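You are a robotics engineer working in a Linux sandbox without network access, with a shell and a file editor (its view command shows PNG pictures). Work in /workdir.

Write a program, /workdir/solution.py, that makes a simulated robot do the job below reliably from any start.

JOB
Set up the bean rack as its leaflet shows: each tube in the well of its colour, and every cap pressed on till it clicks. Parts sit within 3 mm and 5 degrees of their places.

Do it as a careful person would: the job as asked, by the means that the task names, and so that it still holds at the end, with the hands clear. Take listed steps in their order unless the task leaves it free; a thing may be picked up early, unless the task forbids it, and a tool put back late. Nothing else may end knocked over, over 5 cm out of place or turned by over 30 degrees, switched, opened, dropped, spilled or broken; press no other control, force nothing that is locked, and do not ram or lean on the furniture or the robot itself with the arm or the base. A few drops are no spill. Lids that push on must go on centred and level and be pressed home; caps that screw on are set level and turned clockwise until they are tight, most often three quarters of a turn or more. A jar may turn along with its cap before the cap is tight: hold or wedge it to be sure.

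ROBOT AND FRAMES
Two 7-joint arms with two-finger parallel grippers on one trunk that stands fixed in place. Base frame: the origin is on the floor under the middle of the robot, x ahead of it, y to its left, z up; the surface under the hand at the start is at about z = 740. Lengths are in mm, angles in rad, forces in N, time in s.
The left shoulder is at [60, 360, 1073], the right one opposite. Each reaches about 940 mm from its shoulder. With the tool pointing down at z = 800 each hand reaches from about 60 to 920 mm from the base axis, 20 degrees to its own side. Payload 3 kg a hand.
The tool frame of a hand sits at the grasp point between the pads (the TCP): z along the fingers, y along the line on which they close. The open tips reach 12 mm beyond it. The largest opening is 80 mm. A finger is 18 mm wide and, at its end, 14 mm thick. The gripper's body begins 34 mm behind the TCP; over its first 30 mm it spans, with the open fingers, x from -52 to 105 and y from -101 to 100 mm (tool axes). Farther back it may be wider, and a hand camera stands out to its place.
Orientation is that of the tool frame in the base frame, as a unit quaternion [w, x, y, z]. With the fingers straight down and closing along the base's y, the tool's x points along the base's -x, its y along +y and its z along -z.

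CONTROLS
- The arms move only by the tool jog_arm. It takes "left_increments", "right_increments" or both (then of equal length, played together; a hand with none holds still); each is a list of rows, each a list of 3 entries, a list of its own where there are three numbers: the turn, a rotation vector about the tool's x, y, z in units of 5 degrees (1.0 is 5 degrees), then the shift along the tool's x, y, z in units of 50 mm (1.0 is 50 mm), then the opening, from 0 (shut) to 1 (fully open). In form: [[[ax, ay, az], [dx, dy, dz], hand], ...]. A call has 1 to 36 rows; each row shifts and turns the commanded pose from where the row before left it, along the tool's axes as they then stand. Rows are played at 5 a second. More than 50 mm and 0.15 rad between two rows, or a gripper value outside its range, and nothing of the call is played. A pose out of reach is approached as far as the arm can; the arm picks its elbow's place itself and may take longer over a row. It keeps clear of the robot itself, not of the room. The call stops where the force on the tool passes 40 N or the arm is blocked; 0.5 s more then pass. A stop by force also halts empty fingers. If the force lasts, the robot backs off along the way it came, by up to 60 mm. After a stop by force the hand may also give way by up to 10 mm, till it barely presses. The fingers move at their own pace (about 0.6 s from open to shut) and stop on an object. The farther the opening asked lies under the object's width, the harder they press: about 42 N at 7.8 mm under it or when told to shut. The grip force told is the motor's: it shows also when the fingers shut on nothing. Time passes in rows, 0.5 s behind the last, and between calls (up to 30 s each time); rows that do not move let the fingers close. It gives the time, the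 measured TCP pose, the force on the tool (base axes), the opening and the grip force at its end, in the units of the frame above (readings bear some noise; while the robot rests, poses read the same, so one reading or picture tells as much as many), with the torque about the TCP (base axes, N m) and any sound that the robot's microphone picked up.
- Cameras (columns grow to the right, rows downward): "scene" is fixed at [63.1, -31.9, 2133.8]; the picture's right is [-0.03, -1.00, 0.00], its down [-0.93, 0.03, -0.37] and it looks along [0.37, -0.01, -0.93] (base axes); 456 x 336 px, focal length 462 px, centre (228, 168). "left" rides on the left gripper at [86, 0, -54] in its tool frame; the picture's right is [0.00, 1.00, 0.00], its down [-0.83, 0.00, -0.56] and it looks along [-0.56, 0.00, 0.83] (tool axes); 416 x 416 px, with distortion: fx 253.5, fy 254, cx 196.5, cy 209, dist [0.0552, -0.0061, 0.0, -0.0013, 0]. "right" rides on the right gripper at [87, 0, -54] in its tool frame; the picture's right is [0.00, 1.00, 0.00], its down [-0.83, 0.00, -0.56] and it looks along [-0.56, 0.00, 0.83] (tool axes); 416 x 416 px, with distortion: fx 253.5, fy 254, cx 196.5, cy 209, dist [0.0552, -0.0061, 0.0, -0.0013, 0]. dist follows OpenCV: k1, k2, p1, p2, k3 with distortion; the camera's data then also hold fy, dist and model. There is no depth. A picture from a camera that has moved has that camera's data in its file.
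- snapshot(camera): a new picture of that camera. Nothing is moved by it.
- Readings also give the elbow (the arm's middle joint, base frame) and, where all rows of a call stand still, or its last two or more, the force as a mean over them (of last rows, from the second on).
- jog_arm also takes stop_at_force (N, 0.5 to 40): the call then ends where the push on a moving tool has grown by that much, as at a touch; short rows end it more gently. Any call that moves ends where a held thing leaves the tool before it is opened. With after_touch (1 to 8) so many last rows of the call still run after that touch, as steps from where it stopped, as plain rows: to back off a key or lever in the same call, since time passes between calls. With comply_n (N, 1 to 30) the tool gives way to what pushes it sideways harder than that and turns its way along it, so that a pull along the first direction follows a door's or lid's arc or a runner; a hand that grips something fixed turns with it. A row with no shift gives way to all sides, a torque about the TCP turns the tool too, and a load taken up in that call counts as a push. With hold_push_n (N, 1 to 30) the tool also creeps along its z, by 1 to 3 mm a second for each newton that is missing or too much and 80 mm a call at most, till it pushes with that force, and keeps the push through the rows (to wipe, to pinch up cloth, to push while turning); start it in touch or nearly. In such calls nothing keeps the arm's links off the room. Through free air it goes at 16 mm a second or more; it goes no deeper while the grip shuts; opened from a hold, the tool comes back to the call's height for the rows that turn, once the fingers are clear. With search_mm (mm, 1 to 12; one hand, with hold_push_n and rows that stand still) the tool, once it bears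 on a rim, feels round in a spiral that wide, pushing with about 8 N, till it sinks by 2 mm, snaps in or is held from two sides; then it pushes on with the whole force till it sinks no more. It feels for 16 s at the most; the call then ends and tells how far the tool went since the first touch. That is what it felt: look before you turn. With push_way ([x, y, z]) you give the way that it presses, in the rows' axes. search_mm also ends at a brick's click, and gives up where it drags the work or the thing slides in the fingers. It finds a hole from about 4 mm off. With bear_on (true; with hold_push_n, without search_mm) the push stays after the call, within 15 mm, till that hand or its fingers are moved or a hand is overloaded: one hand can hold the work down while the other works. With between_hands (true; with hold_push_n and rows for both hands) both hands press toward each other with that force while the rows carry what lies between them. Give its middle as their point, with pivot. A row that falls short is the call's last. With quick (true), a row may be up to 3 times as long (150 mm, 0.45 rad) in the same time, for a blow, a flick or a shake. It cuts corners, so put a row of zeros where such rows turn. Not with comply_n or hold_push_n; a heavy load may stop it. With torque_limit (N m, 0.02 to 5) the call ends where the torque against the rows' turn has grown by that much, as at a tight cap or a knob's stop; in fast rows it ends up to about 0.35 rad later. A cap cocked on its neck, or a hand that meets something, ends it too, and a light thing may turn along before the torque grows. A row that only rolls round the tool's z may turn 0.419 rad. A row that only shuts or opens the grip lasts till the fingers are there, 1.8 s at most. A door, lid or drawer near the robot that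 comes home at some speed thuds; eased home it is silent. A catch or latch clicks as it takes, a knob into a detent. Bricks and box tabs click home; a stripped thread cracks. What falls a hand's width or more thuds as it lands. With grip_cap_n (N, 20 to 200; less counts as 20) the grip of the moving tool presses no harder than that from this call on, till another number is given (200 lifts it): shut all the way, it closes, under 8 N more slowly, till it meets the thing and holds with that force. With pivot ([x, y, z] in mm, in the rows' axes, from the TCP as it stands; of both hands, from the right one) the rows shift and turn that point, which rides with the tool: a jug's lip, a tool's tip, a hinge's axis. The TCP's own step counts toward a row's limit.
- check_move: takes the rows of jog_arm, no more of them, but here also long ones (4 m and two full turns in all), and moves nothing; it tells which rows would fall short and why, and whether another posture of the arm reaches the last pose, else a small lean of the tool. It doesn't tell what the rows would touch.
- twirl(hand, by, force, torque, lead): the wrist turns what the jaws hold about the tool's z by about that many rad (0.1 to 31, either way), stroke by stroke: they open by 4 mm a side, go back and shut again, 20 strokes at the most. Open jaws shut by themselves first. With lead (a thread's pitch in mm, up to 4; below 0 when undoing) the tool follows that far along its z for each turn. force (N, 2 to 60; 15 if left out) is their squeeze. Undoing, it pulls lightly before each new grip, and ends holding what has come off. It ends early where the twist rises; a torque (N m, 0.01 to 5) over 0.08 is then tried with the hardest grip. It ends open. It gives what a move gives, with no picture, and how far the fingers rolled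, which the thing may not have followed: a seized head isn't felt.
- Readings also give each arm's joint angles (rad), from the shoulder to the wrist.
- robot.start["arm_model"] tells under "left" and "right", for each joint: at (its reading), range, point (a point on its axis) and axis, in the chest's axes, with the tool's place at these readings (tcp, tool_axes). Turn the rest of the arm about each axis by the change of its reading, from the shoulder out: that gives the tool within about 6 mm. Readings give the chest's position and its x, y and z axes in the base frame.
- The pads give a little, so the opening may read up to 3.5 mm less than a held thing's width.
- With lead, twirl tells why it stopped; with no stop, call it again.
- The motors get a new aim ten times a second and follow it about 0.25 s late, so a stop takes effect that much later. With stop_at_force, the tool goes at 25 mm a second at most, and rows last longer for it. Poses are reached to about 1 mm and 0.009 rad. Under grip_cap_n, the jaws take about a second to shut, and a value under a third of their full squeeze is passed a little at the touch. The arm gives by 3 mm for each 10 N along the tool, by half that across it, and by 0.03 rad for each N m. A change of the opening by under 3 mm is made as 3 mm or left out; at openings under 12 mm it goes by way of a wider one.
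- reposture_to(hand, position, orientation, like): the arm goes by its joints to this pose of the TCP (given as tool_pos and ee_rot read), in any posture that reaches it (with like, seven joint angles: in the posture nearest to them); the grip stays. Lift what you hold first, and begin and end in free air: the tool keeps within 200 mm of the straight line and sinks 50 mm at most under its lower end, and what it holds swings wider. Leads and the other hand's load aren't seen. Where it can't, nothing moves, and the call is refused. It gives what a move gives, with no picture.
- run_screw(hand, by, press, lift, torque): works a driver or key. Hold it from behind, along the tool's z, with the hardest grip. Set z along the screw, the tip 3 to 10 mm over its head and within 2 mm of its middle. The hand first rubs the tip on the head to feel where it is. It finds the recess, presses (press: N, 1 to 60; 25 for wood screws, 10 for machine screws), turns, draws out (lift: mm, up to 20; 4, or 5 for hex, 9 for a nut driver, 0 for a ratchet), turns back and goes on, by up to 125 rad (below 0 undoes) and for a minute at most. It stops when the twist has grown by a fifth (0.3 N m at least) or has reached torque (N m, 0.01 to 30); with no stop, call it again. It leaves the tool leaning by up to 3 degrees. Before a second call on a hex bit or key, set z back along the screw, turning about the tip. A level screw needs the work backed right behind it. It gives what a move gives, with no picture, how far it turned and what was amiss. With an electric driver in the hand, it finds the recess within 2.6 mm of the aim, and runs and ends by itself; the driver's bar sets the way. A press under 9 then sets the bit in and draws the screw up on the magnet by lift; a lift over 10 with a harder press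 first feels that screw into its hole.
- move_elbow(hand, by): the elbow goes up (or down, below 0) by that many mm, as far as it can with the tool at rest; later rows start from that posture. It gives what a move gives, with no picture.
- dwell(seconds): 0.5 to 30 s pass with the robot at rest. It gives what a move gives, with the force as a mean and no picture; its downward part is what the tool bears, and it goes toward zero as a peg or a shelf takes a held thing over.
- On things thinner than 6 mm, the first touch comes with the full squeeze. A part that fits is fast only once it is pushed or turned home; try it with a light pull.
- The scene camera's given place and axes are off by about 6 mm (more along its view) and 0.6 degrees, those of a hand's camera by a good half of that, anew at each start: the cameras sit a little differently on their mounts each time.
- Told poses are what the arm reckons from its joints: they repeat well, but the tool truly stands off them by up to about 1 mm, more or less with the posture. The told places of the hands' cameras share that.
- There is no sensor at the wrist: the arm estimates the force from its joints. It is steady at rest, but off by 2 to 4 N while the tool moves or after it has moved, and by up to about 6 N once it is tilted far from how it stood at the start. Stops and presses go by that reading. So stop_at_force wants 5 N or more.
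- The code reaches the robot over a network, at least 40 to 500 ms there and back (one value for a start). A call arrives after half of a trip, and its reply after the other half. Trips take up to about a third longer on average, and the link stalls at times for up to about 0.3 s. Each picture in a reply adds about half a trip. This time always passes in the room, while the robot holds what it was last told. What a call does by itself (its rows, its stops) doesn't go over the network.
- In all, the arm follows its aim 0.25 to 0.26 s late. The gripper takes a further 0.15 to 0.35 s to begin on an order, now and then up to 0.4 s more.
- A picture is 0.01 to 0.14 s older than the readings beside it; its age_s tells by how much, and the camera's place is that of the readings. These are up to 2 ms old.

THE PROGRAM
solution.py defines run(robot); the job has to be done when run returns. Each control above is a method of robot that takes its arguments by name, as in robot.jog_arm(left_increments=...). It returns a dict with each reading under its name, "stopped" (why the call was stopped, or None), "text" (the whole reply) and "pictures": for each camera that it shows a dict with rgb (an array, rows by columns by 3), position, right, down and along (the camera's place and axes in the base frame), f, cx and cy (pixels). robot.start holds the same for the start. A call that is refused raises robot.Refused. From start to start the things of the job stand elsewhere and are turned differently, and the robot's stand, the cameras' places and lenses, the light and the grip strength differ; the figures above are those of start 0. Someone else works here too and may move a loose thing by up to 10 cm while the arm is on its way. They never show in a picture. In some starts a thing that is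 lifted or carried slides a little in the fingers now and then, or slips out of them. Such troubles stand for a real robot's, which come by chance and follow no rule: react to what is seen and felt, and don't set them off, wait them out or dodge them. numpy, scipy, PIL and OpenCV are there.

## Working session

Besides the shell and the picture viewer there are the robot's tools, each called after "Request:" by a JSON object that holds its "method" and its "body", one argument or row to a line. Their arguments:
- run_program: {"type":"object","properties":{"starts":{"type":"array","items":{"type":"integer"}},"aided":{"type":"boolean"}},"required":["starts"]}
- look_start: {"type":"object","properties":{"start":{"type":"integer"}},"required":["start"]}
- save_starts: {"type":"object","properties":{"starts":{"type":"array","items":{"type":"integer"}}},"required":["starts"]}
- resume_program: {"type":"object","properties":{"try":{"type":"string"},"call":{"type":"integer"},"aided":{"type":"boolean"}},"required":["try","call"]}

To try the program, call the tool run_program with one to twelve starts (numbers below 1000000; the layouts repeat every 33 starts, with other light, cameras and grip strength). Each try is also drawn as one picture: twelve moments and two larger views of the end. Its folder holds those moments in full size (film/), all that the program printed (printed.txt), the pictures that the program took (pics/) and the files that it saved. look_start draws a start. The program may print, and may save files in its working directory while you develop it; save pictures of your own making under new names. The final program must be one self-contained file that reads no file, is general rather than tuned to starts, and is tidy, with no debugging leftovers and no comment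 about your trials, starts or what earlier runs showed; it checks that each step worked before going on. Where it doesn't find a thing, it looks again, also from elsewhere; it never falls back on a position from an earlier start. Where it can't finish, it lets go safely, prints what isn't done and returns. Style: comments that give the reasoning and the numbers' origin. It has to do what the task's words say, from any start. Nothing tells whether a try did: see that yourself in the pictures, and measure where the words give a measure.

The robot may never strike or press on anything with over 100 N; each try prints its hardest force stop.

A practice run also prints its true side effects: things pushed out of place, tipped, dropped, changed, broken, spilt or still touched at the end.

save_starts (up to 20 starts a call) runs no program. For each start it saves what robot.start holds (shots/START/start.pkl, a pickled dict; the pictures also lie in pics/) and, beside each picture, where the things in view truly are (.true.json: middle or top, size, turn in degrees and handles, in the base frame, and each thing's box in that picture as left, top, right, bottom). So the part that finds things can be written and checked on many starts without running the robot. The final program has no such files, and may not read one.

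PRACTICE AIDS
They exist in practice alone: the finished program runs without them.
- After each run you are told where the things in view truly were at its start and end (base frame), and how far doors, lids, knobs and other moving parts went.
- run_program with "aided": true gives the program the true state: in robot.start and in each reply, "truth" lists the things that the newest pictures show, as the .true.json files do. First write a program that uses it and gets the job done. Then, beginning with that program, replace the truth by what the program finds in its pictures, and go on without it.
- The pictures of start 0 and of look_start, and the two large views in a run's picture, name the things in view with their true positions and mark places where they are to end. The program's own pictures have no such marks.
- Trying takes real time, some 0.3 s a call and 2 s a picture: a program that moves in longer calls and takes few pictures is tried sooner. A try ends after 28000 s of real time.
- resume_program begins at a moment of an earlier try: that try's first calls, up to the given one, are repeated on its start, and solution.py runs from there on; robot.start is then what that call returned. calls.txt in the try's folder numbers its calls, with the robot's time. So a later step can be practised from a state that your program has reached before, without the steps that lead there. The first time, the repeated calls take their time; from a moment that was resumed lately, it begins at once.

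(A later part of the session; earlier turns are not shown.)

```bash
cd /workdir && cat src/g_job.py
```

```text
# ---------------------------------------------------------------- the job

# Where the left hand looks from, as (x, y, z, yaw, tilt); the right hand mirrors it. All lie over the tallest things
# and before the leaflet. The second tour is for when something was not found.
TOURS = (((420, 230, 1080, 0, 10), (690, 260, 1040, 0, 10), (680, 280, 1020, -90, 0), (560, 120, 1020, -160, 0),
          (500, 110, 990, -70, 25), (560, 20, 990, 0, 0), (640, 160, 1020, 55, 0)),
         ((330, 80, 1050, -30, 15), (480, 420, 1050, -20, 20), (720, 430, 1040, -30, 15), (730, 60, 990, -60, 20),
          (520, 300, 1040, -120, 20)))

# How far a fit may stray from what is expected, as three shifts and three turns: for a loose part and for one on the
# rack in base axes, and for one in the fingers in tool axes.
RESTING = (30, 30, 0.7, 0.15 * DEG, 0.15 * DEG, 0.5)
LEANING = (30, 30, 1.5, 2 * DEG, 2 * DEG, 0.5)
SEATED = (0.8, 0.8, 10, 0.7 * DEG, 0.7 * DEG, 0.5 * DEG)
ASKEW = (6, 6, 10, 15 * DEG, 15 * DEG, 5 * DEG)
GRIPPED = (0.8, 1.5, 0.8, 0.3 * DEG, 0.5 * DEG, 0.3 * DEG)
SLID = (15, 1.5, 15, 0.4 * DEG, 20 * DEG, 0.4 * DEG)

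TOUCH = 7.0  # N; the force reading wanders by up to 4 N
STIFFNESS = 3.6  # N/mm of the arm along the tool
MOST_FAILURES = 6  # for one part


class Job:
    def __init__(self, robot):
        self.robot, self.arms, self.room = robot, Arms(robot), Room()
        self.planner = Planner(self.arms, self.room)
        self.mounts, self.calibrated = {hand: np.eye(4) for hand in HANDS}, False
        self.parked_joints = {}

    # ---- moving

    def check_hold(self, hand):
        part = self.room.held_by(hand)
        if part and not -5 < self.arms.gap(hand) - part.width < 3:
            part.hand = part.T = None
            raise Trouble(f"the {part.name} has left the fingers")

    def carry(self, hand, path):
        try:
            self.arms.travel(hand, path)
        finally:
            self.check_hold(hand)

    def go(self, hand, goal):
        """Goes there by a clear way. Tells whether there was one."""
        part = self.room.held_by(hand)
        route, _ = self.planner.route(hand, self.planner.state(hand), goal, part.width + 4 if part else 80,
                                      self.room.solids(), part, part and part.grip)
        if route:
            self.arms.opening[hand] = 0 if part else 80
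            self.carry(hand, route)
        return bool(route)

    def park(self, hand):
        """Takes the hand out of the other's way, and back to its usual posture if the elbow has wandered."""
        arms = self.arms
        if distance(arms.aim[hand], PARK[hand]) > 5 and not self.go(hand, PARK[hand]):
            self.carry(hand, segment(arms.aim[hand], shifted(arms.aim[hand], Z * max(0, 1000 - arms.aim[hand][2, 3])), 30))
        usual = self.parked_joints.setdefault(hand, arms.joints(hand))
        if distance(arms.aim[hand], PARK[hand]) > 5 or np.abs(arms.joints(hand) - usual).max() > 0.5:
            arms.reposture(hand, PARK[hand], usual)
            self.check_hold(hand)

    # ---- looking

    def look(self, hand):
        reply = self.arms.note(self.robot.snapshot(camera=hand))
        return View(reply["pictures"][hand], hand, self.arms.pose(hand), self.arms.gap(hand), self.mounts)

    def hide_around(self, view, T, but=()):
        """Takes what is held, and the parts that stand between the camera and the pose T, out of the picture."""
        eye = view.camera[:3, 3]
        for part in self.room.parts:
            if part.hand:
                part.T = self.arms.pose(part.hand) @ part.grip
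            if part.T is not None and part not in but and part is not self.room.base and (
                    part.hand or np.linalg.norm(part.T[:3, 3] - eye) < np.linalg.norm(T[:3, 3] - eye) - 10):
                view.hide(part.skin(part.T))
        return view

    def tour(self, hand, stations):
        self.park(OTHER[hand])
        views = []
        for station in stations:
            with suppress(Trouble):  # a picture less does no harm
                if self.go(hand, station):
                    views.append(self.look(hand))
        part = self.room.held_by(hand)
        for view in views if part else ():
            view.hide(part.skin(view.tool @ part.grip))
        return views

    def rack_views(self):
        """Two close pictures of the rack from its side, low enough to show the bands under the caps."""
        base = self.room.base.T
        away = base[:3, 1] * np.sign(base[0, 1])
        stations = [tool_pose(apply(base, (x, 0, 175)) - 45 * away, np.arctan2(away[1], away[0])) for x in (-65, 65)]
        hand = min(HANDS, key=lambda h: (bool(self.room.held_by(h)), distance(self.arms.aim[h], base)))
        return self.tour(hand, stations)

    def survey(self):
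        """Finds everything anew."""
        room, views = self.room, []
        for stations in TOURS:
            for hand in HANDS:
                s = SIDE[hand]
                views += self.tour(hand, [tool_pose((x, s * y, z), s * yaw * DEG, tilt * DEG)
                                          for x, y, z, yaw, tilt in stations])
            self.take_stock(views)
            if room.leaflet is not None and all(part.hand or part.T is not None for part in room.parts):
                break
        if room.board is None or room.base.T is None:
            raise Trouble("the board or the base was not found")

    def take_stock(self, views):
        room, base, bar = self.room, self.room.base, self.room.bar
        last_seen = base.T
        for part in room.standing():
            part.T = part.T if part.seated else None
        if not base.hand:
            base.T = find_base(views, rack_outline if bar.seated else base_outline, last_seen if base.seated else None)
        if base.T is None:
            base.seated = bar.seated
            return
        if base.seated and not bar.seated and distance(base.T, last_seen) > 20:
            base.seated = False
        if base.seated:
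            self.check_seats()
        if not (bar.hand or bar.seated) and bar.T is None:
            bar.T = find_bar(views, base.T)
        if not self.calibrated and bar.T is not None:
            base.T, bar.T = calibrate(views, [(base_outline, base.T, FREE), (bar_outline, bar.T, FREE)], self.mounts)
            self.calibrated = True
        board = find_board(views)
        if board is None:
            return
        leaflet = find_leaflet(views, board)
        room.board, room.leaflet = board, room.leaflet if leaflet is None else leaflet
        room.wood = wood_plan(views, TABLE)
        for tube in room.tubes:
            if tube.T is None:
                tube.T = find_tube(views, tube.colour)
        solids = room.solids()[4:]
        caps = find_caps(views, board, lambda spot: min(s.distance(spot) for s in solids) < 7)
        for cap, T in zip([cap for cap in room.caps if cap.T is None], caps):
            cap.T = T

    def check_seats(self):
        """Sees which parts are in the rack. A seated bar and a cap that has clicked cannot come off by themselves."""
        room, views = self.room, self.rack_views()
        for part in room.parts[1:]:
            if part.hand or not room.under(part).seated:
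                continue
            seat = room.seat_of(part)
            if part.seated and part in room.tubes:
                # Without its band no edge of that colour is found at all.
                _, share, count = part.fit(views, seat, SEATED, outline=tube_outline(part.colour, in_rack=True))
                part.seated = share > 0.15 or count < 15
                part.T = seat if part.seated else None
            elif part.seated and (part is room.bar or part.clicked):
                part.T = seat
            else:
                self.see_on_rack(part, views)

    def see_on_rack(self, part, views):
        """Sees whether the part is at its seat, and whether it is down there or stuck higher or askew."""
        seat, outline = self.room.seat_of(part), part.seated_outline
        results = [part.fit(views, shifted(seat, Z * rise), SEATED, outline=outline) for rise in (-4, 0, 5, 10)]
        T = best_fit([result for result in results if result[2] > 15], part.least_share)
        if T is None and part not in self.room.tubes:
            T = best_fit([part.fit(views, shifted(seat, Z * rise), ASKEW) for rise in (4, 12)], 0.75)
        part.seated = T is not None and part.displacement(shifted(T, Z * max(0, seat[2, 3] - T[2, 3])), seat) < 4
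        if T is not None and T[2, 3] > seat[2, 3] - 6.5:  # lower down, a bare tube's end passes for a cap
            part.T = T
        else:
            part.T, part.seated = None, False

    def look_again(self, part, view):
        """Fits a loose part in a close picture."""
        flat = np.abs(part.T[2, :3]).max() > np.cos(2 * DEG) or isinstance(part, Tube)
        T, share, count = part.fit([self.hide_around(view, part.T, but=[part])], part.T, RESTING if flat else LEANING)
        if share < 0.55 or count < 15:
            raise Trouble(f"the {part.name} is not where it was")
        if isinstance(part, Tube) and not is_upright(T) and foil_end_lead([view], T) < -0.05:
            T = T @ TUBE_REVERSED
        if isinstance(part, Cap) and hollowness([view], T) > 0:
            T = T @ REVERSED
        part.T = T

    def see_grip(self, part, view):
        """Sees how the part sits in the fingers."""
        expected = view.tool @ part.grip
        kept = part.fit([view], expected, GRIPPED, (3, 2, 1.5), view.tool)
        slid = part.fit([view], expected, SLID, (10, 8, 5, 3, 2, 1.5), view.tool)
        T, share, _ = slid if slid[1] > kept[1] + 0.08 or part.displacement(slid[0], kept[0]) > 3 and slid[1] > kept[1] else kept
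        if share > 0.4:
            part.grip = inverse(view.tool) @ T

    def see_seat(self, part, view):
        """Sees where exactly the part has to go, with the camera that has just seen the part."""
        room = self.room
        if isinstance(part, Cap):
            under, outline, slack = part.tube, part.tube.seated_outline, (4, 4, 1, DEG, DEG, DEG)
        else:
            under, outline, slack = room.base, rack_outline if room.bar.seated else base_outline, (4, 4, 1, 0.1 * DEG, 0.1 * DEG, DEG)
        self.hide_around(view, room.seat_of(part), but=[under, room.bar] if room.bar.seated else [under])
        T, share, count = under.fit([view], under.T, slack, (5, 3, 2, 1.5), outline=outline)
        if share < 0.5 or count < 15:
            raise Trouble(f"the seat of the {part.name} is not where it was")
        under.T = T

    # ---- handling

    def close_on(self, part, hand, tool):
        """Moves the open fingers in along their own line, shuts them, and sees that they have the part."""
        arms, back = self.arms, self.arms.aim[hand]
        near = tool @ pose(-Z * 45)
        stop = arms.play(hand, segment(back, near, 15)) or arms.play(hand, segment(near, tool, 5), stop_at_force=TOUCH)
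        if part is self.room.base and not stop:  # get all of the block that there is
            arms.line(hand, shifted(tool, -Z * 6), 1, stop_at_force=TOUCH)
            arms.line(hand, shifted(arms.aim[hand], Z * 1.0))
        if not stop or distance(arms.pose(hand), tool) < 3:
            opening = arms.opening[hand]
            arms.grip(hand, 0)
            if -5 < arms.gap(hand) - part.width < 3:
                return part.squared(inverse(arms.pose(hand)) @ part.T)
            arms.grip(hand, opening)
        arms.line(hand, back, 15)
        raise Trouble(f"the fingers missed the {part.name}")

    def take(self, part, places):
        for _ in range(4):
            move = self.planner.pick(part, places)
            if move is None:
                self.make_room(part)
                continue
            hand, grasp = move.hand, inverse(part.T) @ move.tool
            self.park(OTHER[hand])
            self.arms.opening[hand] = move.opening
            self.carry(hand, move.route)
            self.look_again(part, self.look(hand))
            tool = part.T @ grasp
            room = clearance(hand_skin(move.opening), segment(self.arms.aim[hand], tool, 12), self.room.solids())
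            if distance(tool, move.tool) < 12 and angle_between(tool, move.tool) < 8 * DEG and room > -1.5:
                part.grip, part.hand = self.close_on(part, hand, tool), hand
                self.carry(hand, segment(self.arms.aim[hand], shifted(self.arms.aim[hand], Z * 12), 5))
                return
        raise Trouble(f"there is no way to take the {part.name}")

    def make_room(self, part):
        """Moves a loose part aside that keeps the hand from this one."""
        loose = [p for p in self.room.standing() if not p.seated and p is not part and distance(p.T, part.T) < 220]
        loose.sort(key=lambda p: (not p.is_round, distance(p.T, part.T)))
        for other in [p for p in loose if self.planner.pick(part, None, without=[p])] + loose:
            if self.planner.pick(other, None):
                self.take(other, None)
                return self.leave(other)
        raise Trouble(f"the {part.name} is out of reach")

    def hand_over(self, part, places):
        """Turns the part the right way up by passing it to the other hand."""
        arms, giver, taker = self.arms, part.hand, OTHER[part.hand]
        self.park(taker)
        for _ in range(3):
            move = self.planner.handover(part, places)
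            if move is None:
                break
            planned = part.grip
            self.carry(giver, move.route[0])
            own = self.look(giver)
            self.see_grip(part, own)
            if isinstance(part, Tube) and foil_end_lead([own], own.tool @ part.grip) < -0.05:
                part.grip = part.grip @ TUBE_REVERSED
            if part.displacement(planned, part.grip) > 6:
                continue
            grasp = inverse(arms.aim[giver] @ planned) @ move.tool
            arms.opening[taker] = move.opening
            self.carry(taker, move.route[1])
            view = self.look(taker)
            for box in hand_boxes(arms.gap(giver))[:4]:
                view.hide(apply(arms.pose(giver), corners(box)))
            part.T = arms.pose(giver) @ part.grip
            T, share, _ = part.fit([view], part.T, (1.5, 1.5, 1.5, DEG, DEG, DEG), (4, 3, 2, 1.5))
            part.T = T if share > 0.5 else part.T
            part.grip, part.hand = self.close_on(part, taker, part.T @ grasp), taker
            arms.grip(giver, part.width + SPARES[0])
            self.carry(giver, segment(arms.aim[giver], arms.aim[giver] @ pose(-Z * HOVER), 20))
            self.check_hold(taker)
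            return self.park(giver)
        self.leave(part)
        raise Trouble(f"there is no way to turn the {part.name} over")

    def line_up(self, part, places, most_lean=28):
        """Carries the part over one of the places(), and looks. Returns the tool's pose for it, and the opening."""
        hand, arms = part.hand, self.arms
        self.park(OTHER[hand])
        for _ in range(3):
            choices = places()
            move = self.planner.put(part, choices, hand, self.planner.state(hand), part.grip, most_lean)
            if move is None:
                return None
            place = move.tool @ part.grip
            self.carry(hand, move.route)
            self.see_grip(part, view := self.look(hand))
            if part.displacement(place, move.tool @ part.grip) < 8:
                return place, move.opening, view
        raise Trouble(f"the {part.name} keeps sliding in the fingers")

    def lower(self, part, place, entry):
        """Lowers the part till it stands, feeling for the way in where it catches. Tells whether it got down."""
        arms, hand, tool = self.arms, part.hand, place @ inverse(part.grip)
        start = shifted(tool, Z * (entry + 7))
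        self.carry(hand, segment(arms.aim[hand], shifted(start, Z * 13), 15))
        self.carry(hand, segment(arms.aim[hand], start, 4))
        for searches_left in (2, 1, 0):
            bottom = shifted(start, Z * (tool[2, 3] - 6 - start[2, 3]))
            arms.play(hand, [start] + segment(start, bottom, 2), stop_at_force=TOUCH)
            self.check_hold(hand)
            if arms.pose(hand)[2, 3] - tool[2, 3] < 4.5:
                return True
            if not (entry and searches_left):
                break
            arms.play(hand, [arms.aim[hand]] * 3, hold_push_n=8, search_mm=4.5, push_way=(-tool[2, :3]).tolist())
            start = arms.aim[hand]
        self.carry(hand, segment(arms.aim[hand], shifted(arms.aim[hand], Z * (entry + 20)), 8))
        return False

    def press(self, hand):
        """Presses down harder and harder till the cap clicks. Only the last step passes the arm's stop at 40 N."""
        arms = self.arms
        for force in (12, 19, 26, 32, 37, 50):
            deeper = np.clip((force - arms.force(hand)[2]) / STIFFNESS, 0.5, 4)
            if arms.clicked or arms.play(hand, [shifted(arms.aim[hand], -Z * deeper)] * 2):
                break
        arms.play(hand, [shifted(arms.pose(hand), Z * 0.5)])

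    def release(self, part, opening):
        arms, hand = self.arms, part.hand
        part.T, part.hand = arms.pose(hand) @ part.grip, None
        arms.grip(hand, opening)
        self.carry(hand, segment(arms.aim[hand], shifted(arms.aim[hand], Z * 75), 15))
        return self.look(hand)

    def leave(self, part):
        """Puts a held part down on a free place of the table."""
        R = (self.arms.aim[part.hand] @ part.grip)[:3, :3]
        part.T = self.arms.aim[part.hand] @ part.grip
        found = self.line_up(part, lambda: self.planner.spare_places(part, R), most_lean=45)
        if not (found and self.lower(part, found[0], 0)):
            raise Trouble(f"there is no place to leave the {part.name}")
        view = self.release(part, found[1])
        part.T = found[0]
        self.look_again(part, view)

    def set_base(self):
        """Sets the base flat on the table before the board."""
        base, sites = self.room.base, self.planner.sites()
        if not base.hand:
            self.take(base, sites)
        found = self.line_up(base, lambda: sites)
        if not (found and self.lower(base, found[0], 0)):
            raise Trouble("the base could not be set down")
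        view = self.release(base, found[1])
        base.T, base.seated = found[0], True
        self.look_again(base, view)

    def install(self, part):
        """Brings the bar, a tube or a cap to its seat."""
        room = self.room

        def places():
            return [(0, room.seat_of(part) @ spin) for spin in part.spins()]

        if not part.hand:
            self.take(part, places())
        for _ in range(4):
            found = self.line_up(part, places)
            if found is None:
                self.hand_over(part, places()) if part.is_round else self.leave(part)
                if not part.hand:
                    return
                continue
            (place, opening, view), hand = found, part.hand
            spin = inverse(room.seat_of(part)) @ place
            if part is room.bar:  # it hides the base, so step aside
                over = self.arms.aim[hand]
                if not any(self.go(hand, shifted(over, over[:3, 1] * side)) for side in (95 * np.sign(over[0, 1]), -95 * np.sign(over[0, 1]))):
                    raise Trouble("there is no view of the base")
                view = self.look(hand)
                self.go(hand, over)
            self.see_seat(part, view)
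            self.arms.clicked = False
            if self.lower(part, room.seat_of(part) @ spin, part.entry):
                if isinstance(part, Cap):
                    self.press(hand)
                view = self.release(part, opening)
                self.see_on_rack(part, [self.hide_around(view, part.T, but=[part, room.bar, room.under(part)])])
                if isinstance(part, Cap) and self.arms.clicked:  # that tells more than a picture can
                    part.T, part.seated, part.clicked = room.seat_of(part), True, True
                if not part.seated:
                    raise Trouble(f"the {part.name} does not seem to sit right")
                return
        self.leave(part)
        raise Trouble(f"the {part.name} does not go in")

    def press_again(self, cap):
        """Presses a cap that has not clicked with the shut fingertips."""
        arms = self.arms
        hand = min(HANDS, key=lambda h: distance(arms.aim[h], cap.T))
        self.park(OTHER[hand])
        tips = tool_pose(apply(cap.T, Z * (CAP_HALF + 12)), -SIDE[hand] * 60 * DEG)
        if not self.go(hand, shifted(tips, Z * 30)):
            raise Trouble(f"the {cap.name} is out of reach")
        arms.grip(hand, 0)
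        arms.clicked = False
        arms.line(hand, shifted(tips, -Z * 6), 3, stop_at_force=TOUCH)
        self.press(hand)
        self.carry(hand, segment(arms.aim[hand], shifted(tips, Z * 60), 15))
        cap.clicked = arms.clicked
        if not cap.clicked:
            cap.failures += MOST_FAILURES // 2

    # ---- the order of things

    def undone(self):
        return [p for p in self.room.parts if not p.seated or isinstance(p, Cap) and not p.clicked]

    def next_part(self):
        """The leaflet's next part that has not been given up and has something to sit on."""
        room = self.room
        for part in self.undone():
            if part.failures < MOST_FAILURES and (part is room.base or room.under(part).seated):
                return part
        return None

    def step(self, part):
        for held in [p for p in self.room.parts if p.hand and p is not part]:
            self.leave(held)
        if part.T is None and not part.hand:
            raise Trouble(f"the {part.name} was not found")
        if part is self.room.base:
            self.set_base()
        elif part.seated:
            self.press_again(part)
        else:
            self.install(part)

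    def do(self):
        unsure, part = True, self.room.base
        for _ in range(60):
            try:
                if unsure:
                    self.survey()
                unsure, part = False, self.next_part()
                if part is None and self.room.base.seated and self.room.base.T is not None:
                    self.check_seats()
                    unsure = self.next_part() is not None
                if part is None and not unsure:
                    break
                if part:
                    self.step(part)
            except (Trouble, self.robot.Refused) as trouble:
                print("Looking again, as", trouble)
                unsure = True
                if part:
                    part.failures += 1

    def finish(self):
        for part in [p for p in self.room.parts if p.hand]:
            try:
                self.leave(part)
            except (Trouble, self.robot.Refused) as trouble:
                print("Not put down:", trouble)
        for hand in HANDS:
            try:
                self.park(hand)
            except (Trouble, self.robot.Refused) as trouble:
                print("Not parked:", trouble)
        undone = [part.name for part in self.undone()]
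        print("Not done: " + ", ".join(undone) if undone else "The rack is set up, and all five caps have clicked.")


def run(robot):
    job = Job(robot)
    job.do()
    job.finish()
```

```bash
cd /workdir && cat dev_job.py build.sh ed.py devlib.py sim.py tr.py; python3 truth.py 0 32 | head -120
```

```text
import pickle,time,sys,traceback
np.set_printoptions(suppress=True,precision=1,linewidth=200)
LOG=[];JOGS=[];DBG=open('dbg.txt','w',buffering=1)
def dbg(*a): print(*a,file=DBG)
def caller(n=2): return sys._getframe(n).f_code.co_name
def tdesc(T):
    l,y=lean_and_yaw(T);return f"{T[:3,3]} y{y/DEG:.0f} l{lean_of(T)/DEG:.0f}"
_fit=fit
def fit(views,outline,start,*a,**k):
    r=_fit(views,outline,start,*a,**k);c=caller();c=caller(3) if c=='fit' else c;c=caller(4) if c=='<listcomp>' and caller(4)=='see_on_rack' else c
    if c in('look_again','see_grip','see_seat','see_on_rack','hand_over','check_seats','recheck'):
        F=views[0].tool if c=='see_grip' else np.eye(4)
        dbg(f"    fit {c} v{len(LOG)-1} d{F[:3,:3].T@(r[0]-start)[:3,3]} r{F[:3,:3].T@rotvec(r[0][:3,:3]@start[:3,:3].T)/DEG} sh{r[1]:.2f} n{r[2]}")
    return r
_lead=foil_end_lead
def foil_end_lead(views,T):
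    r=_lead(views,T)
    if caller()!='settle_tube': dbg(f"    lead {caller()} {r:.2f}")
    return r
_hol=hollowness
def hollowness(views,T):
    r=_hol(views,T)
    if caller()!='settle_cap': dbg(f"    hollow {caller()} {r:.2f}")
    return r
CAP=480
class Proxy:
    def __init__(s,robot): s.r=robot;s.start=robot.start;s.Refused=robot.Refused;s.n=0
    def __getattr__(s,name):
        def f(**k):
            s.n+=1
            if s.n>CAP: raise RuntimeError('call cap')
            r=getattr(s.r,name)(**k);s.last=r
            if name!='snapshot':
                h='left' if 'left_increments' in k or k.get('hand')=='left' else 'right'
                if r['stopped'] or r.get('heard') or name!='jog_arm' or caller(4)=='press': dbg(f"    #{s.n} {name} {h} {np.array(r[h+'_tool_pos'])} F{np.array(r[h+'_force'])} gap{r[h+'_finger_gap']} {r.get('heard') or ''} {(r['stopped'] or '')[:110]}")
            return r
        return f
_play=Arms.play
def play(self,hand,path,**o):
    q=self.joints(hand);T0=self.aim[hand];r=_play(self,hand,path,**o)
    JOGS.append((hand,q,T0,path,self.joints(hand),r))
    if not r and not o and distance(self.pose(hand),path[-1])>3 and caller()!='press': dbg('    SHORT',hand,tdesc(self.pose(hand)),'wanted',tdesc(path[-1]),self.joints(hand))
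    return r
Arms.play=play
class DevJob(Job):
    def look(self,hand):
        reply=self.arms.note(self.robot.snapshot(camera=hand));p=dict(reply['pictures'][hand])
        v=View(p,hand,self.arms.pose(hand),self.arms.gap(hand),self.mounts)
        p['rgb']=cv2.imencode('.png',p['rgb'])[1]
        LOG.append(dict(hand=hand,picture=p,tool=v.tool,gap=self.arms.gap(hand),tag=caller(),truth=reply.get('truth'),call=self.robot.n,mounts=dict(self.mounts),
            parts={x.name:(x.T,x.hand,x.grip,x.seated) for x in self.room.parts}))
        return v
def trace(name):
    f=getattr(Job,name)
    def g(self,*a,**k):
        t=time.process_time()
        dbg(f"{'' if name in('step','survey') else '  '}#{self.robot.n} t{self.arms.readings['clock']:.0f} {name}",*[x.name for x in a if isinstance(x,Part)],*[x for x in a if isinstance(x,str)],*[tdesc(x) for x in a if name=='close_on' and isinstance(x,np.ndarray)])
        try: r=f(self,*a,**k)
        except Exception as e: dbg('  !!',name,repr(e)[:200]);raise
        if name=='close_on': dbg('    gap',self.arms.gap(a[1]),'grip',r[:3,3],'q',self.arms.joints(a[1]))
        if name=='lower': dbg('    ->',r,'left',(self.arms.pose(a[0].hand)-a[1]@inverse(a[0].grip))[:3,3],tdesc(self.arms.pose(a[0].hand)))
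        if name=='survey': dbg('  '+' '.join(f"{x.name[:3]}"+('*' if x.seated else '')+('None' if x.T is None else f"{x.T[:3,3].round().astype(int)}z{x.T[2,2]:.1f}") for x in self.room.parts))
        return r
    setattr(DevJob,name,g)
for n in 'survey step close_on make_room hand_over lower press leave press_again check_seats'.split(): trace(n)
def run(robot):
    job=DevJob(Proxy(robot))
    try:
        job.do();job.finish()
    finally:
        dbg('END calls',job.robot.n,'clock',job.arms.readings['clock'],'pics',len(LOG),'cpu',round(time.process_time()))
        pickle.dump(dict(log=LOG,jogs=JOGS,start={k:v for k,v in robot.start.items() if k!='pictures'}),open('log.pkl','wb'))
#!/bin/bash
# usage: build.sh [dev files...]
cd /workdir; cat src/*.py "$@" > solution.py; python3 -c "import ast;ast.parse(open('solution.py').read())"
def sub(f,a,b):
    f='/workdir/'+f;s=open(f).read();assert s.count(a)==1,(f,a,s.count(a));open(f,'w').write(s.replace(a,b))
def between(f,a,b,new):
    f='/workdir/'+f;s=open(f).read();assert s.count(a)==1,(f,a,s.count(a));i=s.index(a);j=s.index(b,i) if b else len(s);open(f,'w').write(s[:i]+new+s[j:])
A,B,C,D,E,F,G=['src/'+n+'.py' for n in 'a_head b_arms c_vision d_find e_room f_plan g_job'.split()]
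import sys,glob,pickle,json,re,time
src=''.join(open(f).read() for f in sorted(glob.glob('/workdir/src/*.py')))
open('/workdir/core.py','w').write(src)
from core import *
import core
np.set_printoptions(suppress=True,precision=1,linewidth=200)
from truth import truth as _truth
def truth(s):
    s%=33;T=_truth(s)
    if s<7: T+= [t for t in _truth(s+33) if not any(u['name']==t['name'] for u in T)]
    return T
def load(d):
    D=pickle.load(open(d+'/log.pkl','rb'));return D
def surveys(): return [(int(d.split('start')[1]),d) for d in sorted(glob.glob('runs/007_*'))]
def views_of(log,mounts=None):
    m=mounts or {h:np.eye(4) for h in HANDS}
    return [View(l['picture'],l['hand'],l['tool'],l['gap'],m) for l in log],m
def draw(v,items,scale=2):
    im=cv2.resize(v.rgb[...,::-1].astype(np.uint8),None,fx=scale,fy=scale,interpolation=cv2.INTER_CUBIC)
    for outline,T in items:
        for p in outline(inverse(T)[:3]@v.camera[:,3]):
            if len(p[0]):
                q=v.project(apply(T,p[0]));ok=sample(v.free,q)>.99
                for u,o in zip(q,ok):
                    if np.isfinite(u).all(): cv2.circle(im,tuple(np.round(((u+.5)*scale-.5)*8).astype(int)),8,(0,255,0) if o else (0,0,255),-1,cv2.LINE_AA,3)
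    return im
def get(T,n): return [t for t in T if t['name'].startswith(n)]
def yawof(v): return np.degrees(np.arctan2(v[1],v[0]))
def run_views(d):
    L=load(d)['log'];V=[]
    for l in L:
        p=dict(l['picture']);p['rgb']=cv2.imdecode(p['rgb'],1);V.append(View(p,l['hand'],l['tool'],l['gap'],l['mounts']))
    return L,V
def room_of(l):
    r=Room()
    for p in r.parts: p.T,p.hand,p.grip,p.seated=l['parts'][p.name]
    return r
def mk(l):
    p=dict(l['picture']);p['rgb']=cv2.imdecode(p['rgb'],1);return View(p,l['hand'],l['tool'],l['gap'],l['mounts'])
def crop(im,v,point,half,scale):
    u=(v.project(np.array(point))*scale).astype(int);im=cv2.copyMakeBorder(im,half,half,half,half,cv2.BORDER_CONSTANT)
    u=np.clip(u,0,416*scale);return im[u[1]:u[1]+2*half,u[0]:u[0]+2*half]
# offline: plan the whole job on true layouts, with kinematics only
from devlib import *
from multiprocessing import Pool
import traceback
def true_room(room,s):
    T=truth(s);tt=get(T,'rack parts')[0]
    room.board=pose((*tt['centre'][:2],BOARD),turn(Z*tt['yaw']*DEG))
    tl=get(T,'bean rack leaf')
    room.leaflet=pose((*tl[0]['centre'][:2],TABLE),turn(Z*tl[0]['yaw']*DEG))@pose((0,-96,0)) if tl else room.board@pose((280,160,-16))
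    room.wood=np.ones(GRID.shape[:2],np.float32)
    t=get(T,'bean rack base')[0];R=turn(Z*t['yaw']*DEG)
    if t['tilt']: R=turn(Y*t['tilt']*DEG)@R
    room.base.T=pose(t['centre'],R)@pose((0,6,-13.5))
    t=get(T,'oak')[0];room.bar.T=pose(t['centre'],turn(Z*t['yaw']*DEG))@pose(Z*5)
    for u in room.tubes:
        t=get(T,u.colour+' bean')[0];u.T=pose(t['centre'],axes(heading((t['yaw']-90)*DEG),Z) if t['tilt']>45 else np.eye(3))
    for u,t in zip(room.caps,get(T,'tube cap')):
        R=np.eye(3)
        if t['tilt']>150: R=turn(np.pi*X)
        elif t['tilt']>10:
            l=apply(inverse(room.board),t['centre']);k=(np.abs(l[:2])-BOARD_HALF).argmax();o=room.board[:3,k]*np.sign(l[k])
            R=axes(Z+np.tan(t['tilt']*DEG)*o,o)
        u.T=pose(t['centre'],R)
class Fake:
    def __init__(s,start): s.start=start
def desc(tool):
    l,y=lean_and_yaw(tool);return f"y{y/DEG:.0f}l{lean_of(tool)/DEG:.0f}"
def one(s):
    st=pickle.load(open(f'shots/{s}/start.pkl','rb'));a=Arms(Fake(st));room=Room();true_room(room,s);P=Planner(a,room);out=[];t00=time.time();flag=''
    def play(h,path):
        tr=a.chain[h].follow(a.joints(h),path)
        if tr is None: raise Trouble('follow')
        a.readings[h+'_joint angles']=tr[-1];a.aim[h]=path[-1]
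    home={}
    def park(h):
        if distance(a.aim[h],PARK[h])>5:
            r,_=P.route(h,P.state(h),PARK[h],80,room.solids())
            if r is None: out.append('NOPARK'+str(a.joints(h))+desc(a.aim[h]));a.aim[h]=PARK[h];a.readings[h+'_joint angles']=home[h];return
            play(h,r)
        u=home.setdefault(h,a.joints(h))
        if np.abs(a.joints(h)-u).max()>0.5: a.readings[h+'_joint angles']=u;out.append('R')
    try:
        for h in HANDS: park(h)
        for p in room.parts:
            t0=time.time()
            places=P.sites() if p is room.base else [(0,room.seat_of(p)@k) for k in p.spins()]
            m=P.pick(p,places)
            if m is None:
                out.append(p.name[:3]+':NOPICK');flag='!!';p.T=places[0][1];continue
            h=m.hand;park(OTHER[h]);play(h,m.route);play(h,segment(a.aim[h],m.tool,30));p.grip=inverse(m.tool)@p.T;p.hand=h
            o=f"{p.name[:3]}:{h[0].upper()}{desc(m.tool)}c{m.cost:.0f}"+('n' if m.opening-p.width<10 else '')+(f"x{abs(inverse(p.grip)[0,3]):.0f}" if p is room.bar else '')
            m=P.put(p,places,h,P.state(h),p.grip)
            if m is None:
                m=P.handover(p,places)
                if m is None: out.append(o+'>NOHAND');flag='!!';p.T=places[0][1];p.hand=None;play(h,segment(a.aim[h],shifted(a.aim[h],Z*100),30));continue
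                play(h,m.route[0]);g=h;h=m.hand;play(h,m.route[1]);play(h,segment(a.aim[h],m.tool,30))
                o+=f">[{desc(a.aim[g])} {desc(m.tool)}c{m.cost:.0f}]"
                p.grip=inverse(m.tool)@a.aim[g]@p.grip;p.hand=h;play(g,segment(a.aim[g],a.aim[g]@pose(-Z*HOVER),30));park(g)
                m=P.put(p,places,h,P.state(h),p.grip)
            play(h,m.route);play(h,segment(a.aim[h],m.tool,30));p.T=m.tool@p.grip;p.hand=None;p.seated=True
            play(h,segment(m.tool,shifted(m.tool,Z*75),30))
            out.append(o+f">{desc(m.tool)}c{m.cost:.0f}"+(f"@{p.T[0,3]:.0f},{p.T[1,3]:.0f}" if p is room.base else '')+(f"({time.time()-t0:.0f}s)" if time.time()-t0>6 else ''))
    except Exception as e: out.append('EXC '+traceback.format_exc()[-400:]);flag='!!'
    return flag,f"{s}{flag} {time.time()-t00:.0f}s "+' '.join(out)
if __name__=='__main__':
    cv2.setNumThreads(1);S=[int(x) for x in sys.argv[1].split(',')] if sys.argv[1]!='all' else range(33)
    R=Pool(2).map(one,S,1);open('data/sim.txt','w').write('\n'.join(r[1] for r in R))
    for f,r in R:
        if f or len(sys.argv)>2: print(r)
import sys,re
# tr.py dir [n_before] [max troubles] : context of each trouble
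d=sys.argv[1];nb=int(sys.argv[2]) if len(sys.argv)>2 else 7;mx=int(sys.argv[3]) if len(sys.argv)>3 else 3;sk=int(sys.argv[4]) if len(sys.argv)>4 else 0
L=open(d+'/dbg.txt').read().split('\n');last=-1;n=0
L=[re.sub(r'stopped in row (\d+).*',r'stop\1',re.sub(r' +',' ',l)).replace('jog_arm ','').replace('cap for the ','cap:') for l in L]
for k,l in enumerate(L):
    if '!! step' in l or '!! survey' in l:
        n+=1
        if n<=sk: continue
        if n>mx+sk: break
        for x in L[max(last+1,k-nb):k+1]: print(x[:150])
        print();last=k
0 base(699,17,788 y-91) bar(565,18,770 y-91) red(550,281,804) yellow(646,302,803) green(442,197,755 y-77 T90) blue(720,301,803) purple(827,181,755 y-90 T90) cap(818,76,749 T180) cap(682,-238,765) cap(492,-90,757 y-121 T31) cap(675,-169,765) cap(511,-277,757 y74 T34) board(640,18,752 y-91) red napkin(603,-479,748) leaflet(916,-322,873 y-90)
1 base(699,9,788 y115) bar(565,0,770 y-90) red(479,132,788) yellow(750,194,803) green(522,219,804) blue(755,279,803) purple(441,-36,755 y-56 T90) cap(698,-184,765) cap(685,-255,765) cap(497,-197,758 y-82 T37) cap(603,-277,765) cap(543,-263,765) board(640,0,752 y-90) red napkin(603,-479,748)
2 base(752,4,787 y177 T1) bar(565,0,770 y-90) red(465,199,788) yellow(827,82,755 y-98 T90) green(489,257,788) blue(751,250,803) purple(698,122,803) cap(664,-279,765) cap(532,-266,765) cap(497,-23,758 y82 T35) cap(586,-186,765) cap(660,-81,765) board(640,0,752 y-90) leaflet(892,-293,873 y-89) red napkin(603,-479,748)
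3 base(778,148,788 y-81) bar(615,100,770 y-90) red(661,294,804) yellow(672,102,804) green(523,237,788) blue(800,358,803) purple(699,453,755 y180 T90) cap(743,-146,765) cap(582,-155,765) cap(496,17,749 T180) cap(660,-115,765) cap(593,-82,765) board(690,100,752 y-90)
4 base(749,-7,788 y-90) bar(615,-8,770 y-90) red(637,314,788) yellow(806,189,803) green(575,252,804) blue(796,247,803) purple(689,182,803) cap(548,-144,758 y-117 T37) cap(585,-237,765) cap(869,45,749 T180) cap(657,-286,765) cap(681,-203,765) board(690,-8,752 y-90) red napkin(653,-479,748) leaflet(944,-299,873 y-92)
5 base(784,27,785 y0 T5) bar(567,-53,770 y-88) red(445,97,755 y94 T90) yellow(681,142,803) green(548,229,804) blue(636,208,803) purple(640,-121,804) cap(688,-391,749 T180) cap(723,-178,765) cap(711,-60,765) cap(552,-310,765) cap(456,-253,749 T180) board(642,-50,752 y-88) red napkin(603,-529,748)
6 base(699,-50,788 y-90) bar(565,-50,770 y-90) red(464,33,788) yellow(836,162,755 y89 T90) green(540,199,804) blue(713,209,803) purple(645,183,803) cap(568,-296,765) cap(497,-171,758 y172 T36) cap(499,-27,758 y-99 T40) cap(627,-177,765) cap(732,-320,765) board(640,-50,752 y-90) leaflet(899,-245,873 y-86) red napkin(603,-529,748)
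7 base(699,50,788 y-90) bar(565,50,770 y-90) red(559,237,804) yellow(745,282,803) green(482,243,788) blue(726,232,803) purple(672,265,803) cap(528,-171,765) cap(637,-206,765) cap(732,-288,749 T180) cap(513,-244,757 y44 T35) cap(497,23,758 y18 T35) red napkin(603,-429,748) board(640,50,752 y-90) leaflet(888,-206,873 y-89)
8 base(775,-12,786 y9 T6) bar(565,-64,770 y-89) red(564,158,804) yellow(673,117,803) green(547,266,788) blue(722,80,803) purple(752,195,803) cap(553,-354,765) cap(691,-316,765) cap(735,-176,765) cap(618,-352,765) cap(659,-209,765) board(640,-63,752 y-89) leaflet(913,-333,873 y-91)
9 base(699,50,788 y-90) bar(565,50,770 y-90) red(592,402,755 y180 T90) yellow(835,282,755 y-89 T90) green(520,269,804) blue(700,286,803) purple(628,204,804) cap(529,-254,757 y132 T33) cap(729,-221,765) cap(663,-188,765) cap(632,-252,758 y140 T37) cap(547,-147,765) leaflet(904,-239,873 y-92) red napkin(603,-429,748) board(640,50,752 y-90)
10 base(830,94,788 y100) bar(665,100,770 y-90) red(717,307,804) yellow(836,346,803) green(630,347,804) blue(739,463,755 y177 T90) purple(720,53,804) cap(793,-149,765) cap(714,-86,765) cap(729,-160,765) cap(657,-204,758 y48 T35) cap(625,-123,765) board(740,100,752 y-90) red napkin(703,-379,748)
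11 base(708,0,788 y-94) bar(572,-16,770 y-91) red(557,224,804) yellow(772,189,803) green(464,118,788) blue(655,232,803) purple(625,-81,804) cap(730,-207,765) cap(458,-205,749 T180) cap(638,-254,765) cap(717,-271,765) cap(544,-291,765) red napkin(603,-529,748) board(647,-16,752 y-91) leaflet(909,-287,873 y-90)
12 base(799,50,788 y-90) bar(665,50,770 y-90) red(562,165,788) yellow(668,409,755 y177 T90) green(630,364,788) blue(854,270,803) purple(861,403,755 y-5 T90) cap(800,-161,765) cap(598,-8,758 y159 T37) cap(725,-116,765) cap(763,-287,749 T180) cap(656,-256,757 y-64 T30) board(740,50,752 y-90)
13 base(772,20,787 y-6 T1) bar(571,-47,770 y-90) red(567,210,804) yellow(688,-79,803) green(473,63,788) blue(831,277,755 y125 T90) purple(678,239,803) cap(525,-318,765) cap(736,-333,765) cap(503,-155,758 y-119 T38) cap(711,-273,765) cap(581,-256,765) board(646,-48,752 y-90) leaflet(917,-353,873 y-90) red napkin(603,-529,748)
14 base(749,2,788 y-89) bar(615,0,770 y-89) red(673,213,804) yellow(888,199,755 y-92 T90) green(485,176,755 y-92 T90) blue(871,277,755 y-91 T90) purple(770,210,803) cap(715,-273,765) cap(548,-99,758 y-138 T36) cap(758,-179,765) cap(569,-275,765 y115 T2) cap(568,-183,765) board(690,1,752 y-89) leaflet(943,-268,873 y-90) red napkin(653,-479,748)
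15 base(758,173,788 y-89 T4) bar(565,100,770 y-90) red(443,169,755 y91 T90) yellow(726,450,755 y5 T90) green(621,253,804) blue(626,125,804) purple(434,105,755 y-91 T90) cap(506,-189,757 y89 T33) cap(678,-125,765) cap(465,-33,749 T180) cap(561,-170,765) cap(616,-83,765) board(640,100,752 y-90) red napkin(603,-379,748)
16 base(735,1,788 y93) bar(565,-50,770 y-90) red(541,268,788) yellow(441,-31,755 y-92 T90) green(477,62,788) blue(629,48,804) purple(831,216,755 y-84 T90) cap(497,-102,758 y-68 T36) cap(517,-345,758 y58 T37) cap(623,-240,765) cap(711,-309,765) cap(527,-241,765) board(640,-50,752 y-90) red napkin(603,-529,748) leaflet(909,-275,873 y-92)
17 base(791,-37,788 y98) bar(615,-50,770 y-90) red(512,91,788) yellow(498,-73,755 y89 T90) green(666,255,788) blue(784,305,755 y-1 T90) purple(723,214,803) cap(775,-240,765) cap(548,-146,758 y81 T37) cap(618,-238,765) cap(701,-229,765) cap(583,-308,765) red napkin(653,-529,748) board(690,-50,752 y-90)
18 base(733,40,788 y-88) bar(565,50,770 y-90) red(494,320,788) yellow(736,322,803) green(461,260,788) blue(644,161,803) purple(716,266,803) cap(497,-217,758 y19 T35) cap(637,-226,765) cap(620,-104,765) cap(498,-51,758 y-93 T38) cap(652,103,765) board(640,50,752 y-90) red napkin(603,-429,748)
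19 base(699,100,788 y-90) bar(565,100,770 y-90) red(524,310,804) yellow(762,371,803) green(589,410,788) blue(655,276,803) purple(840,261,755 y87 T90) cap(498,-77,758 y92 T37) cap(455,-154,749 T180) cap(713,-101,765) cap(736,-189,765) cap(637,-80,765) leaflet(895,-175,873 y-87) board(640,100,752 y-90) red napkin(603,-379,748)
20 base(718,50,788 y-86) bar(565,0,770 y-90) red(521,350,755 y1 T90) yellow(752,224,803) green(430,171,755 y-87 T90) blue(836,285,755 y-89 T90) purple(673,353,755 y178 T90) cap(690,-262,765) cap(629,-179,765) cap(578,-348,750 y-143 T178) cap(621,-43,765) cap(457,-269,749 T180) leaflet(895,-241,873 y-89) red napkin(603,-479,748) board(640,0,752 y-90)
21 base(722,39,788 y96) bar(564,21,770 y-89) red(441,186,755 y-92 T90) yellow(753,219,803) green(490,73,788) blue(655,282,803) purple(760,274,803) cap(608,-217,765) cap(732,-280,758 y-155 T35) cap(624,-111,765) cap(495,20,758 y-82 T35) cap(534,-202,765) leaflet(898,-330,873 y-92) board(639,22,752 y-89) red napkin(603,-479,748)
22 base(801,89,788 y-89) bar(667,87,770 y-89) red(547,312,755 y99 T90) yellow(827,358,803) green(722,203,804) blue(735,449,755 y-176 T90) purple(746,284,803) cap(713,-105,765) cap(755,-193,765) cap(835,-175,765) cap(631,-115,765) cap(720,117,765) red napkin(703,-379,748) board(742,88,752 y-89)
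23 base(688,14,788 y-91) bar(554,17,770 y-91) red(483,151,788) yellow(750,213,803) green(537,228,804) blue(755,298,803) purple(699,248,803) cap(709,-177,765) cap(672,-290,757 y-108 T35) cap(657,-185,765) cap(535,-287,757 y-130 T35) cap(571,-175,765) leaflet(891,-270,873 y-93) board(629,15,752 y-91) red napkin(603,-479,748)
24 base(699,50,788 y-90) bar(565,50,770 y-90) red(523,256,804) yellow(758,268,803) green(624,112,804) blue(643,320,803) purple(825,148,755 y-92 T90) cap(657,-138,765) cap(644,-220,765) cap(738,-197,765) cap(529,-137,765) cap(503,-235,757 y148 T34) red napkin(603,-429,748) leaflet(910,-245,873 y-89) board(640,50,752 y-90)
25 base(747,-16,788 y-89) bar(613,-18,770 y-89) red(534,236,788) yellow(874,73,755 y-90 T90) green(658,213,804) blue(833,19,788) purple(707,262,803) cap(776,-206,765) cap(781,-284,765) cap(662,-197,765) cap(545,-83,757 y-152 T34) cap(673,-128,765) board(688,-17,752 y-89)
26 base(699,50,788 y-90) bar(565,50,770 y-90) red(616,241,804) yellow(734,271,803) green(516,389,755 y-169 T90) blue(751,330,803) purple(688,410,755 y-13 T90) cap(703,-286,749 T180) cap(626,-302,749 T180) cap(783,117,758 y-3 T36) cap(542,-220,765) cap(663,-145,765) board(640,50,752 y-90)
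27 base(801,2,788 y-88) bar(667,-1,770 y-88) red(562,78,755 y91 T90) yellow(845,213,803) green(618,179,804) blue(798,347,755 y-178 T90) purple(790,188,803) cap(566,-61,749 T180) cap(836,-247,765) cap(709,-278,765) cap(594,-311,749 T180) cap(604,-205,758 y144 T36) red napkin(703,-479,748) board(742,1,752 y-88)
28 base(699,50,788 y-90) bar(565,50,770 y-90) red(596,398,755 y-6 T90) yellow(833,57,755 y91 T90) green(522,254,804) blue(732,399,755 y178 T90) purple(743,261,803) cap(725,-140,765) cap(497,-143,758 y-138 T36) cap(543,-253,758 y167 T35) cap(464,-41,749 T180) cap(604,-230,765) red napkin(603,-429,748) leaflet(889,-267,873 y-89) board(640,50,752 y-90)
29 base(699,50,788 y-90) bar(565,50,770 y-90) red(461,114,788) yellow(688,271,803) green(459,234,788) blue(623,78,804) purple(845,281,755 y-90 T90) cap(785,128,757 y80 T33) cap(526,-173,765) cap(498,-4,758 y44 T37) cap(507,-234,758 y72 T38) cap(497,-100,758 y21 T35) leaflet(899,-182,873 y-89) red napkin(603,-429,748) board(640,50,752 y-90)
30 base(812,46,787 y2 T1) bar(628,-24,770 y-90) red(511,63,755 y-90 T90) yellow(818,242,803) green(616,207,804) blue(777,170,803) purple(687,-51,804) cap(775,-205,765) cap(700,-289,765) cap(627,-246,765) cap(560,2,758 y39 T37) cap(690,-110,765) board(703,-24,752 y-90) red napkin(653,-479,748) leaflet(951,-295,873 y-89)
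31 base(708,-63,788 y-89) bar(574,-66,770 y-89) red(445,45,755 y-88 T90) yellow(716,141,803) green(455,199,755 y93 T90) blue(841,104,755 y94 T90) purple(830,14,755 y-91 T90) cap(581,-243,765) cap(642,-243,765) cap(507,-184,757 y146 T32) cap(510,-259,757 y-63 T34) cap(699,-327,765) board(649,-65,752 y-89)
```

View /workdir/start0/pics/000_scene.png

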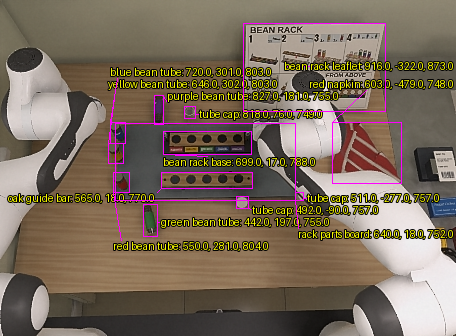

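```bash
cd /workdir && ls runs | tail -14; ls runs/017_*start68* ; ls *.py; cat t10.py; cat mont.py
```

```text
016_start1
016_start4
017_start66
017_start67
017_start68
017_start69
017_start70
017_start71
017_start72
017_start73
017_start74
017_start75
017_start76
017_start77
calls.txt
dbg.txt
film
film.png
log.pkl
pics
printed.txt
solution.py
cam0.py
core.py
dev_common.py
dev_e1.py
dev_e2.py
dev_e3.py
dev_e4.py
dev_e5.py
dev_e6.py
dev_e7.py
dev_job.py
dev_survey.py
devlib.py
ed.py
geo_fit.py
lib0.py
mk_surv.py
mont.py
sim.py
solution.py
t.py
t10.py
t11.py
t2.py
t3.py
t4.py
t5.py
t6.py
t7.py
t8.py
t9.py
tr.py
truth.py
from devlib import *
for d in sorted(glob.glob(sys.argv[1])):
    D=load(d);st=D['start'];chest=pose(st["chest position"],np.array(st["chest axes"]).T);C=Chain(st['arm_model']['left'],chest)
    by=get(truth(int(d.split('start')[1])),'rack parts')[0]['centre'][1];o=[]
    for h,q,T0,path,q1,r in [j for j in D['jogs'] if j[0]=='left']:
        tr=C.follow(q,path) or []
        P=np.array([C.forward(x)[1] for x in list(tr)+[q1]]);k=P[:,3,1].argmax()
        if P[k,3,1]>430: o.append(f"{P[k,3].round().astype(int).tolist()}>{path[-1][:3,3].round().astype(int).tolist()}l{lean_of(path[-1])/DEG:.0f}"+('!' if r and 'blocked' in r else ''))
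    print(d[-2:],by,len(o),' '.join(o[:4]).replace(', ',','))
import sys,cv2,numpy as np
def mont(files,out,cols,scale=1,crop=None):
    ims=[]
    for f in files:
        im=cv2.imread(f) if isinstance(f,str) else f
        if crop: im=im[crop[1]:crop[3],crop[0]:crop[2]]
        im=cv2.resize(im,None,fx=scale,fy=scale,interpolation=cv2.INTER_CUBIC)
        ims.append(im)
    h=max(i.shape[0] for i in ims);w=max(i.shape[1] for i in ims)
    rows=(len(ims)+cols-1)//cols
    M=np.zeros((rows*h,cols*w,3),np.uint8)
    for k,i in enumerate(ims):
        M[k//cols*h:k//cols*h+i.shape[0],k%cols*w:k%cols*w+i.shape[1]]=i
    cv2.imwrite(out,M)
if __name__=='__main__':
    mont(sys.argv[4:],sys.argv[1],int(sys.argv[2]),float(sys.argv[3]))
```

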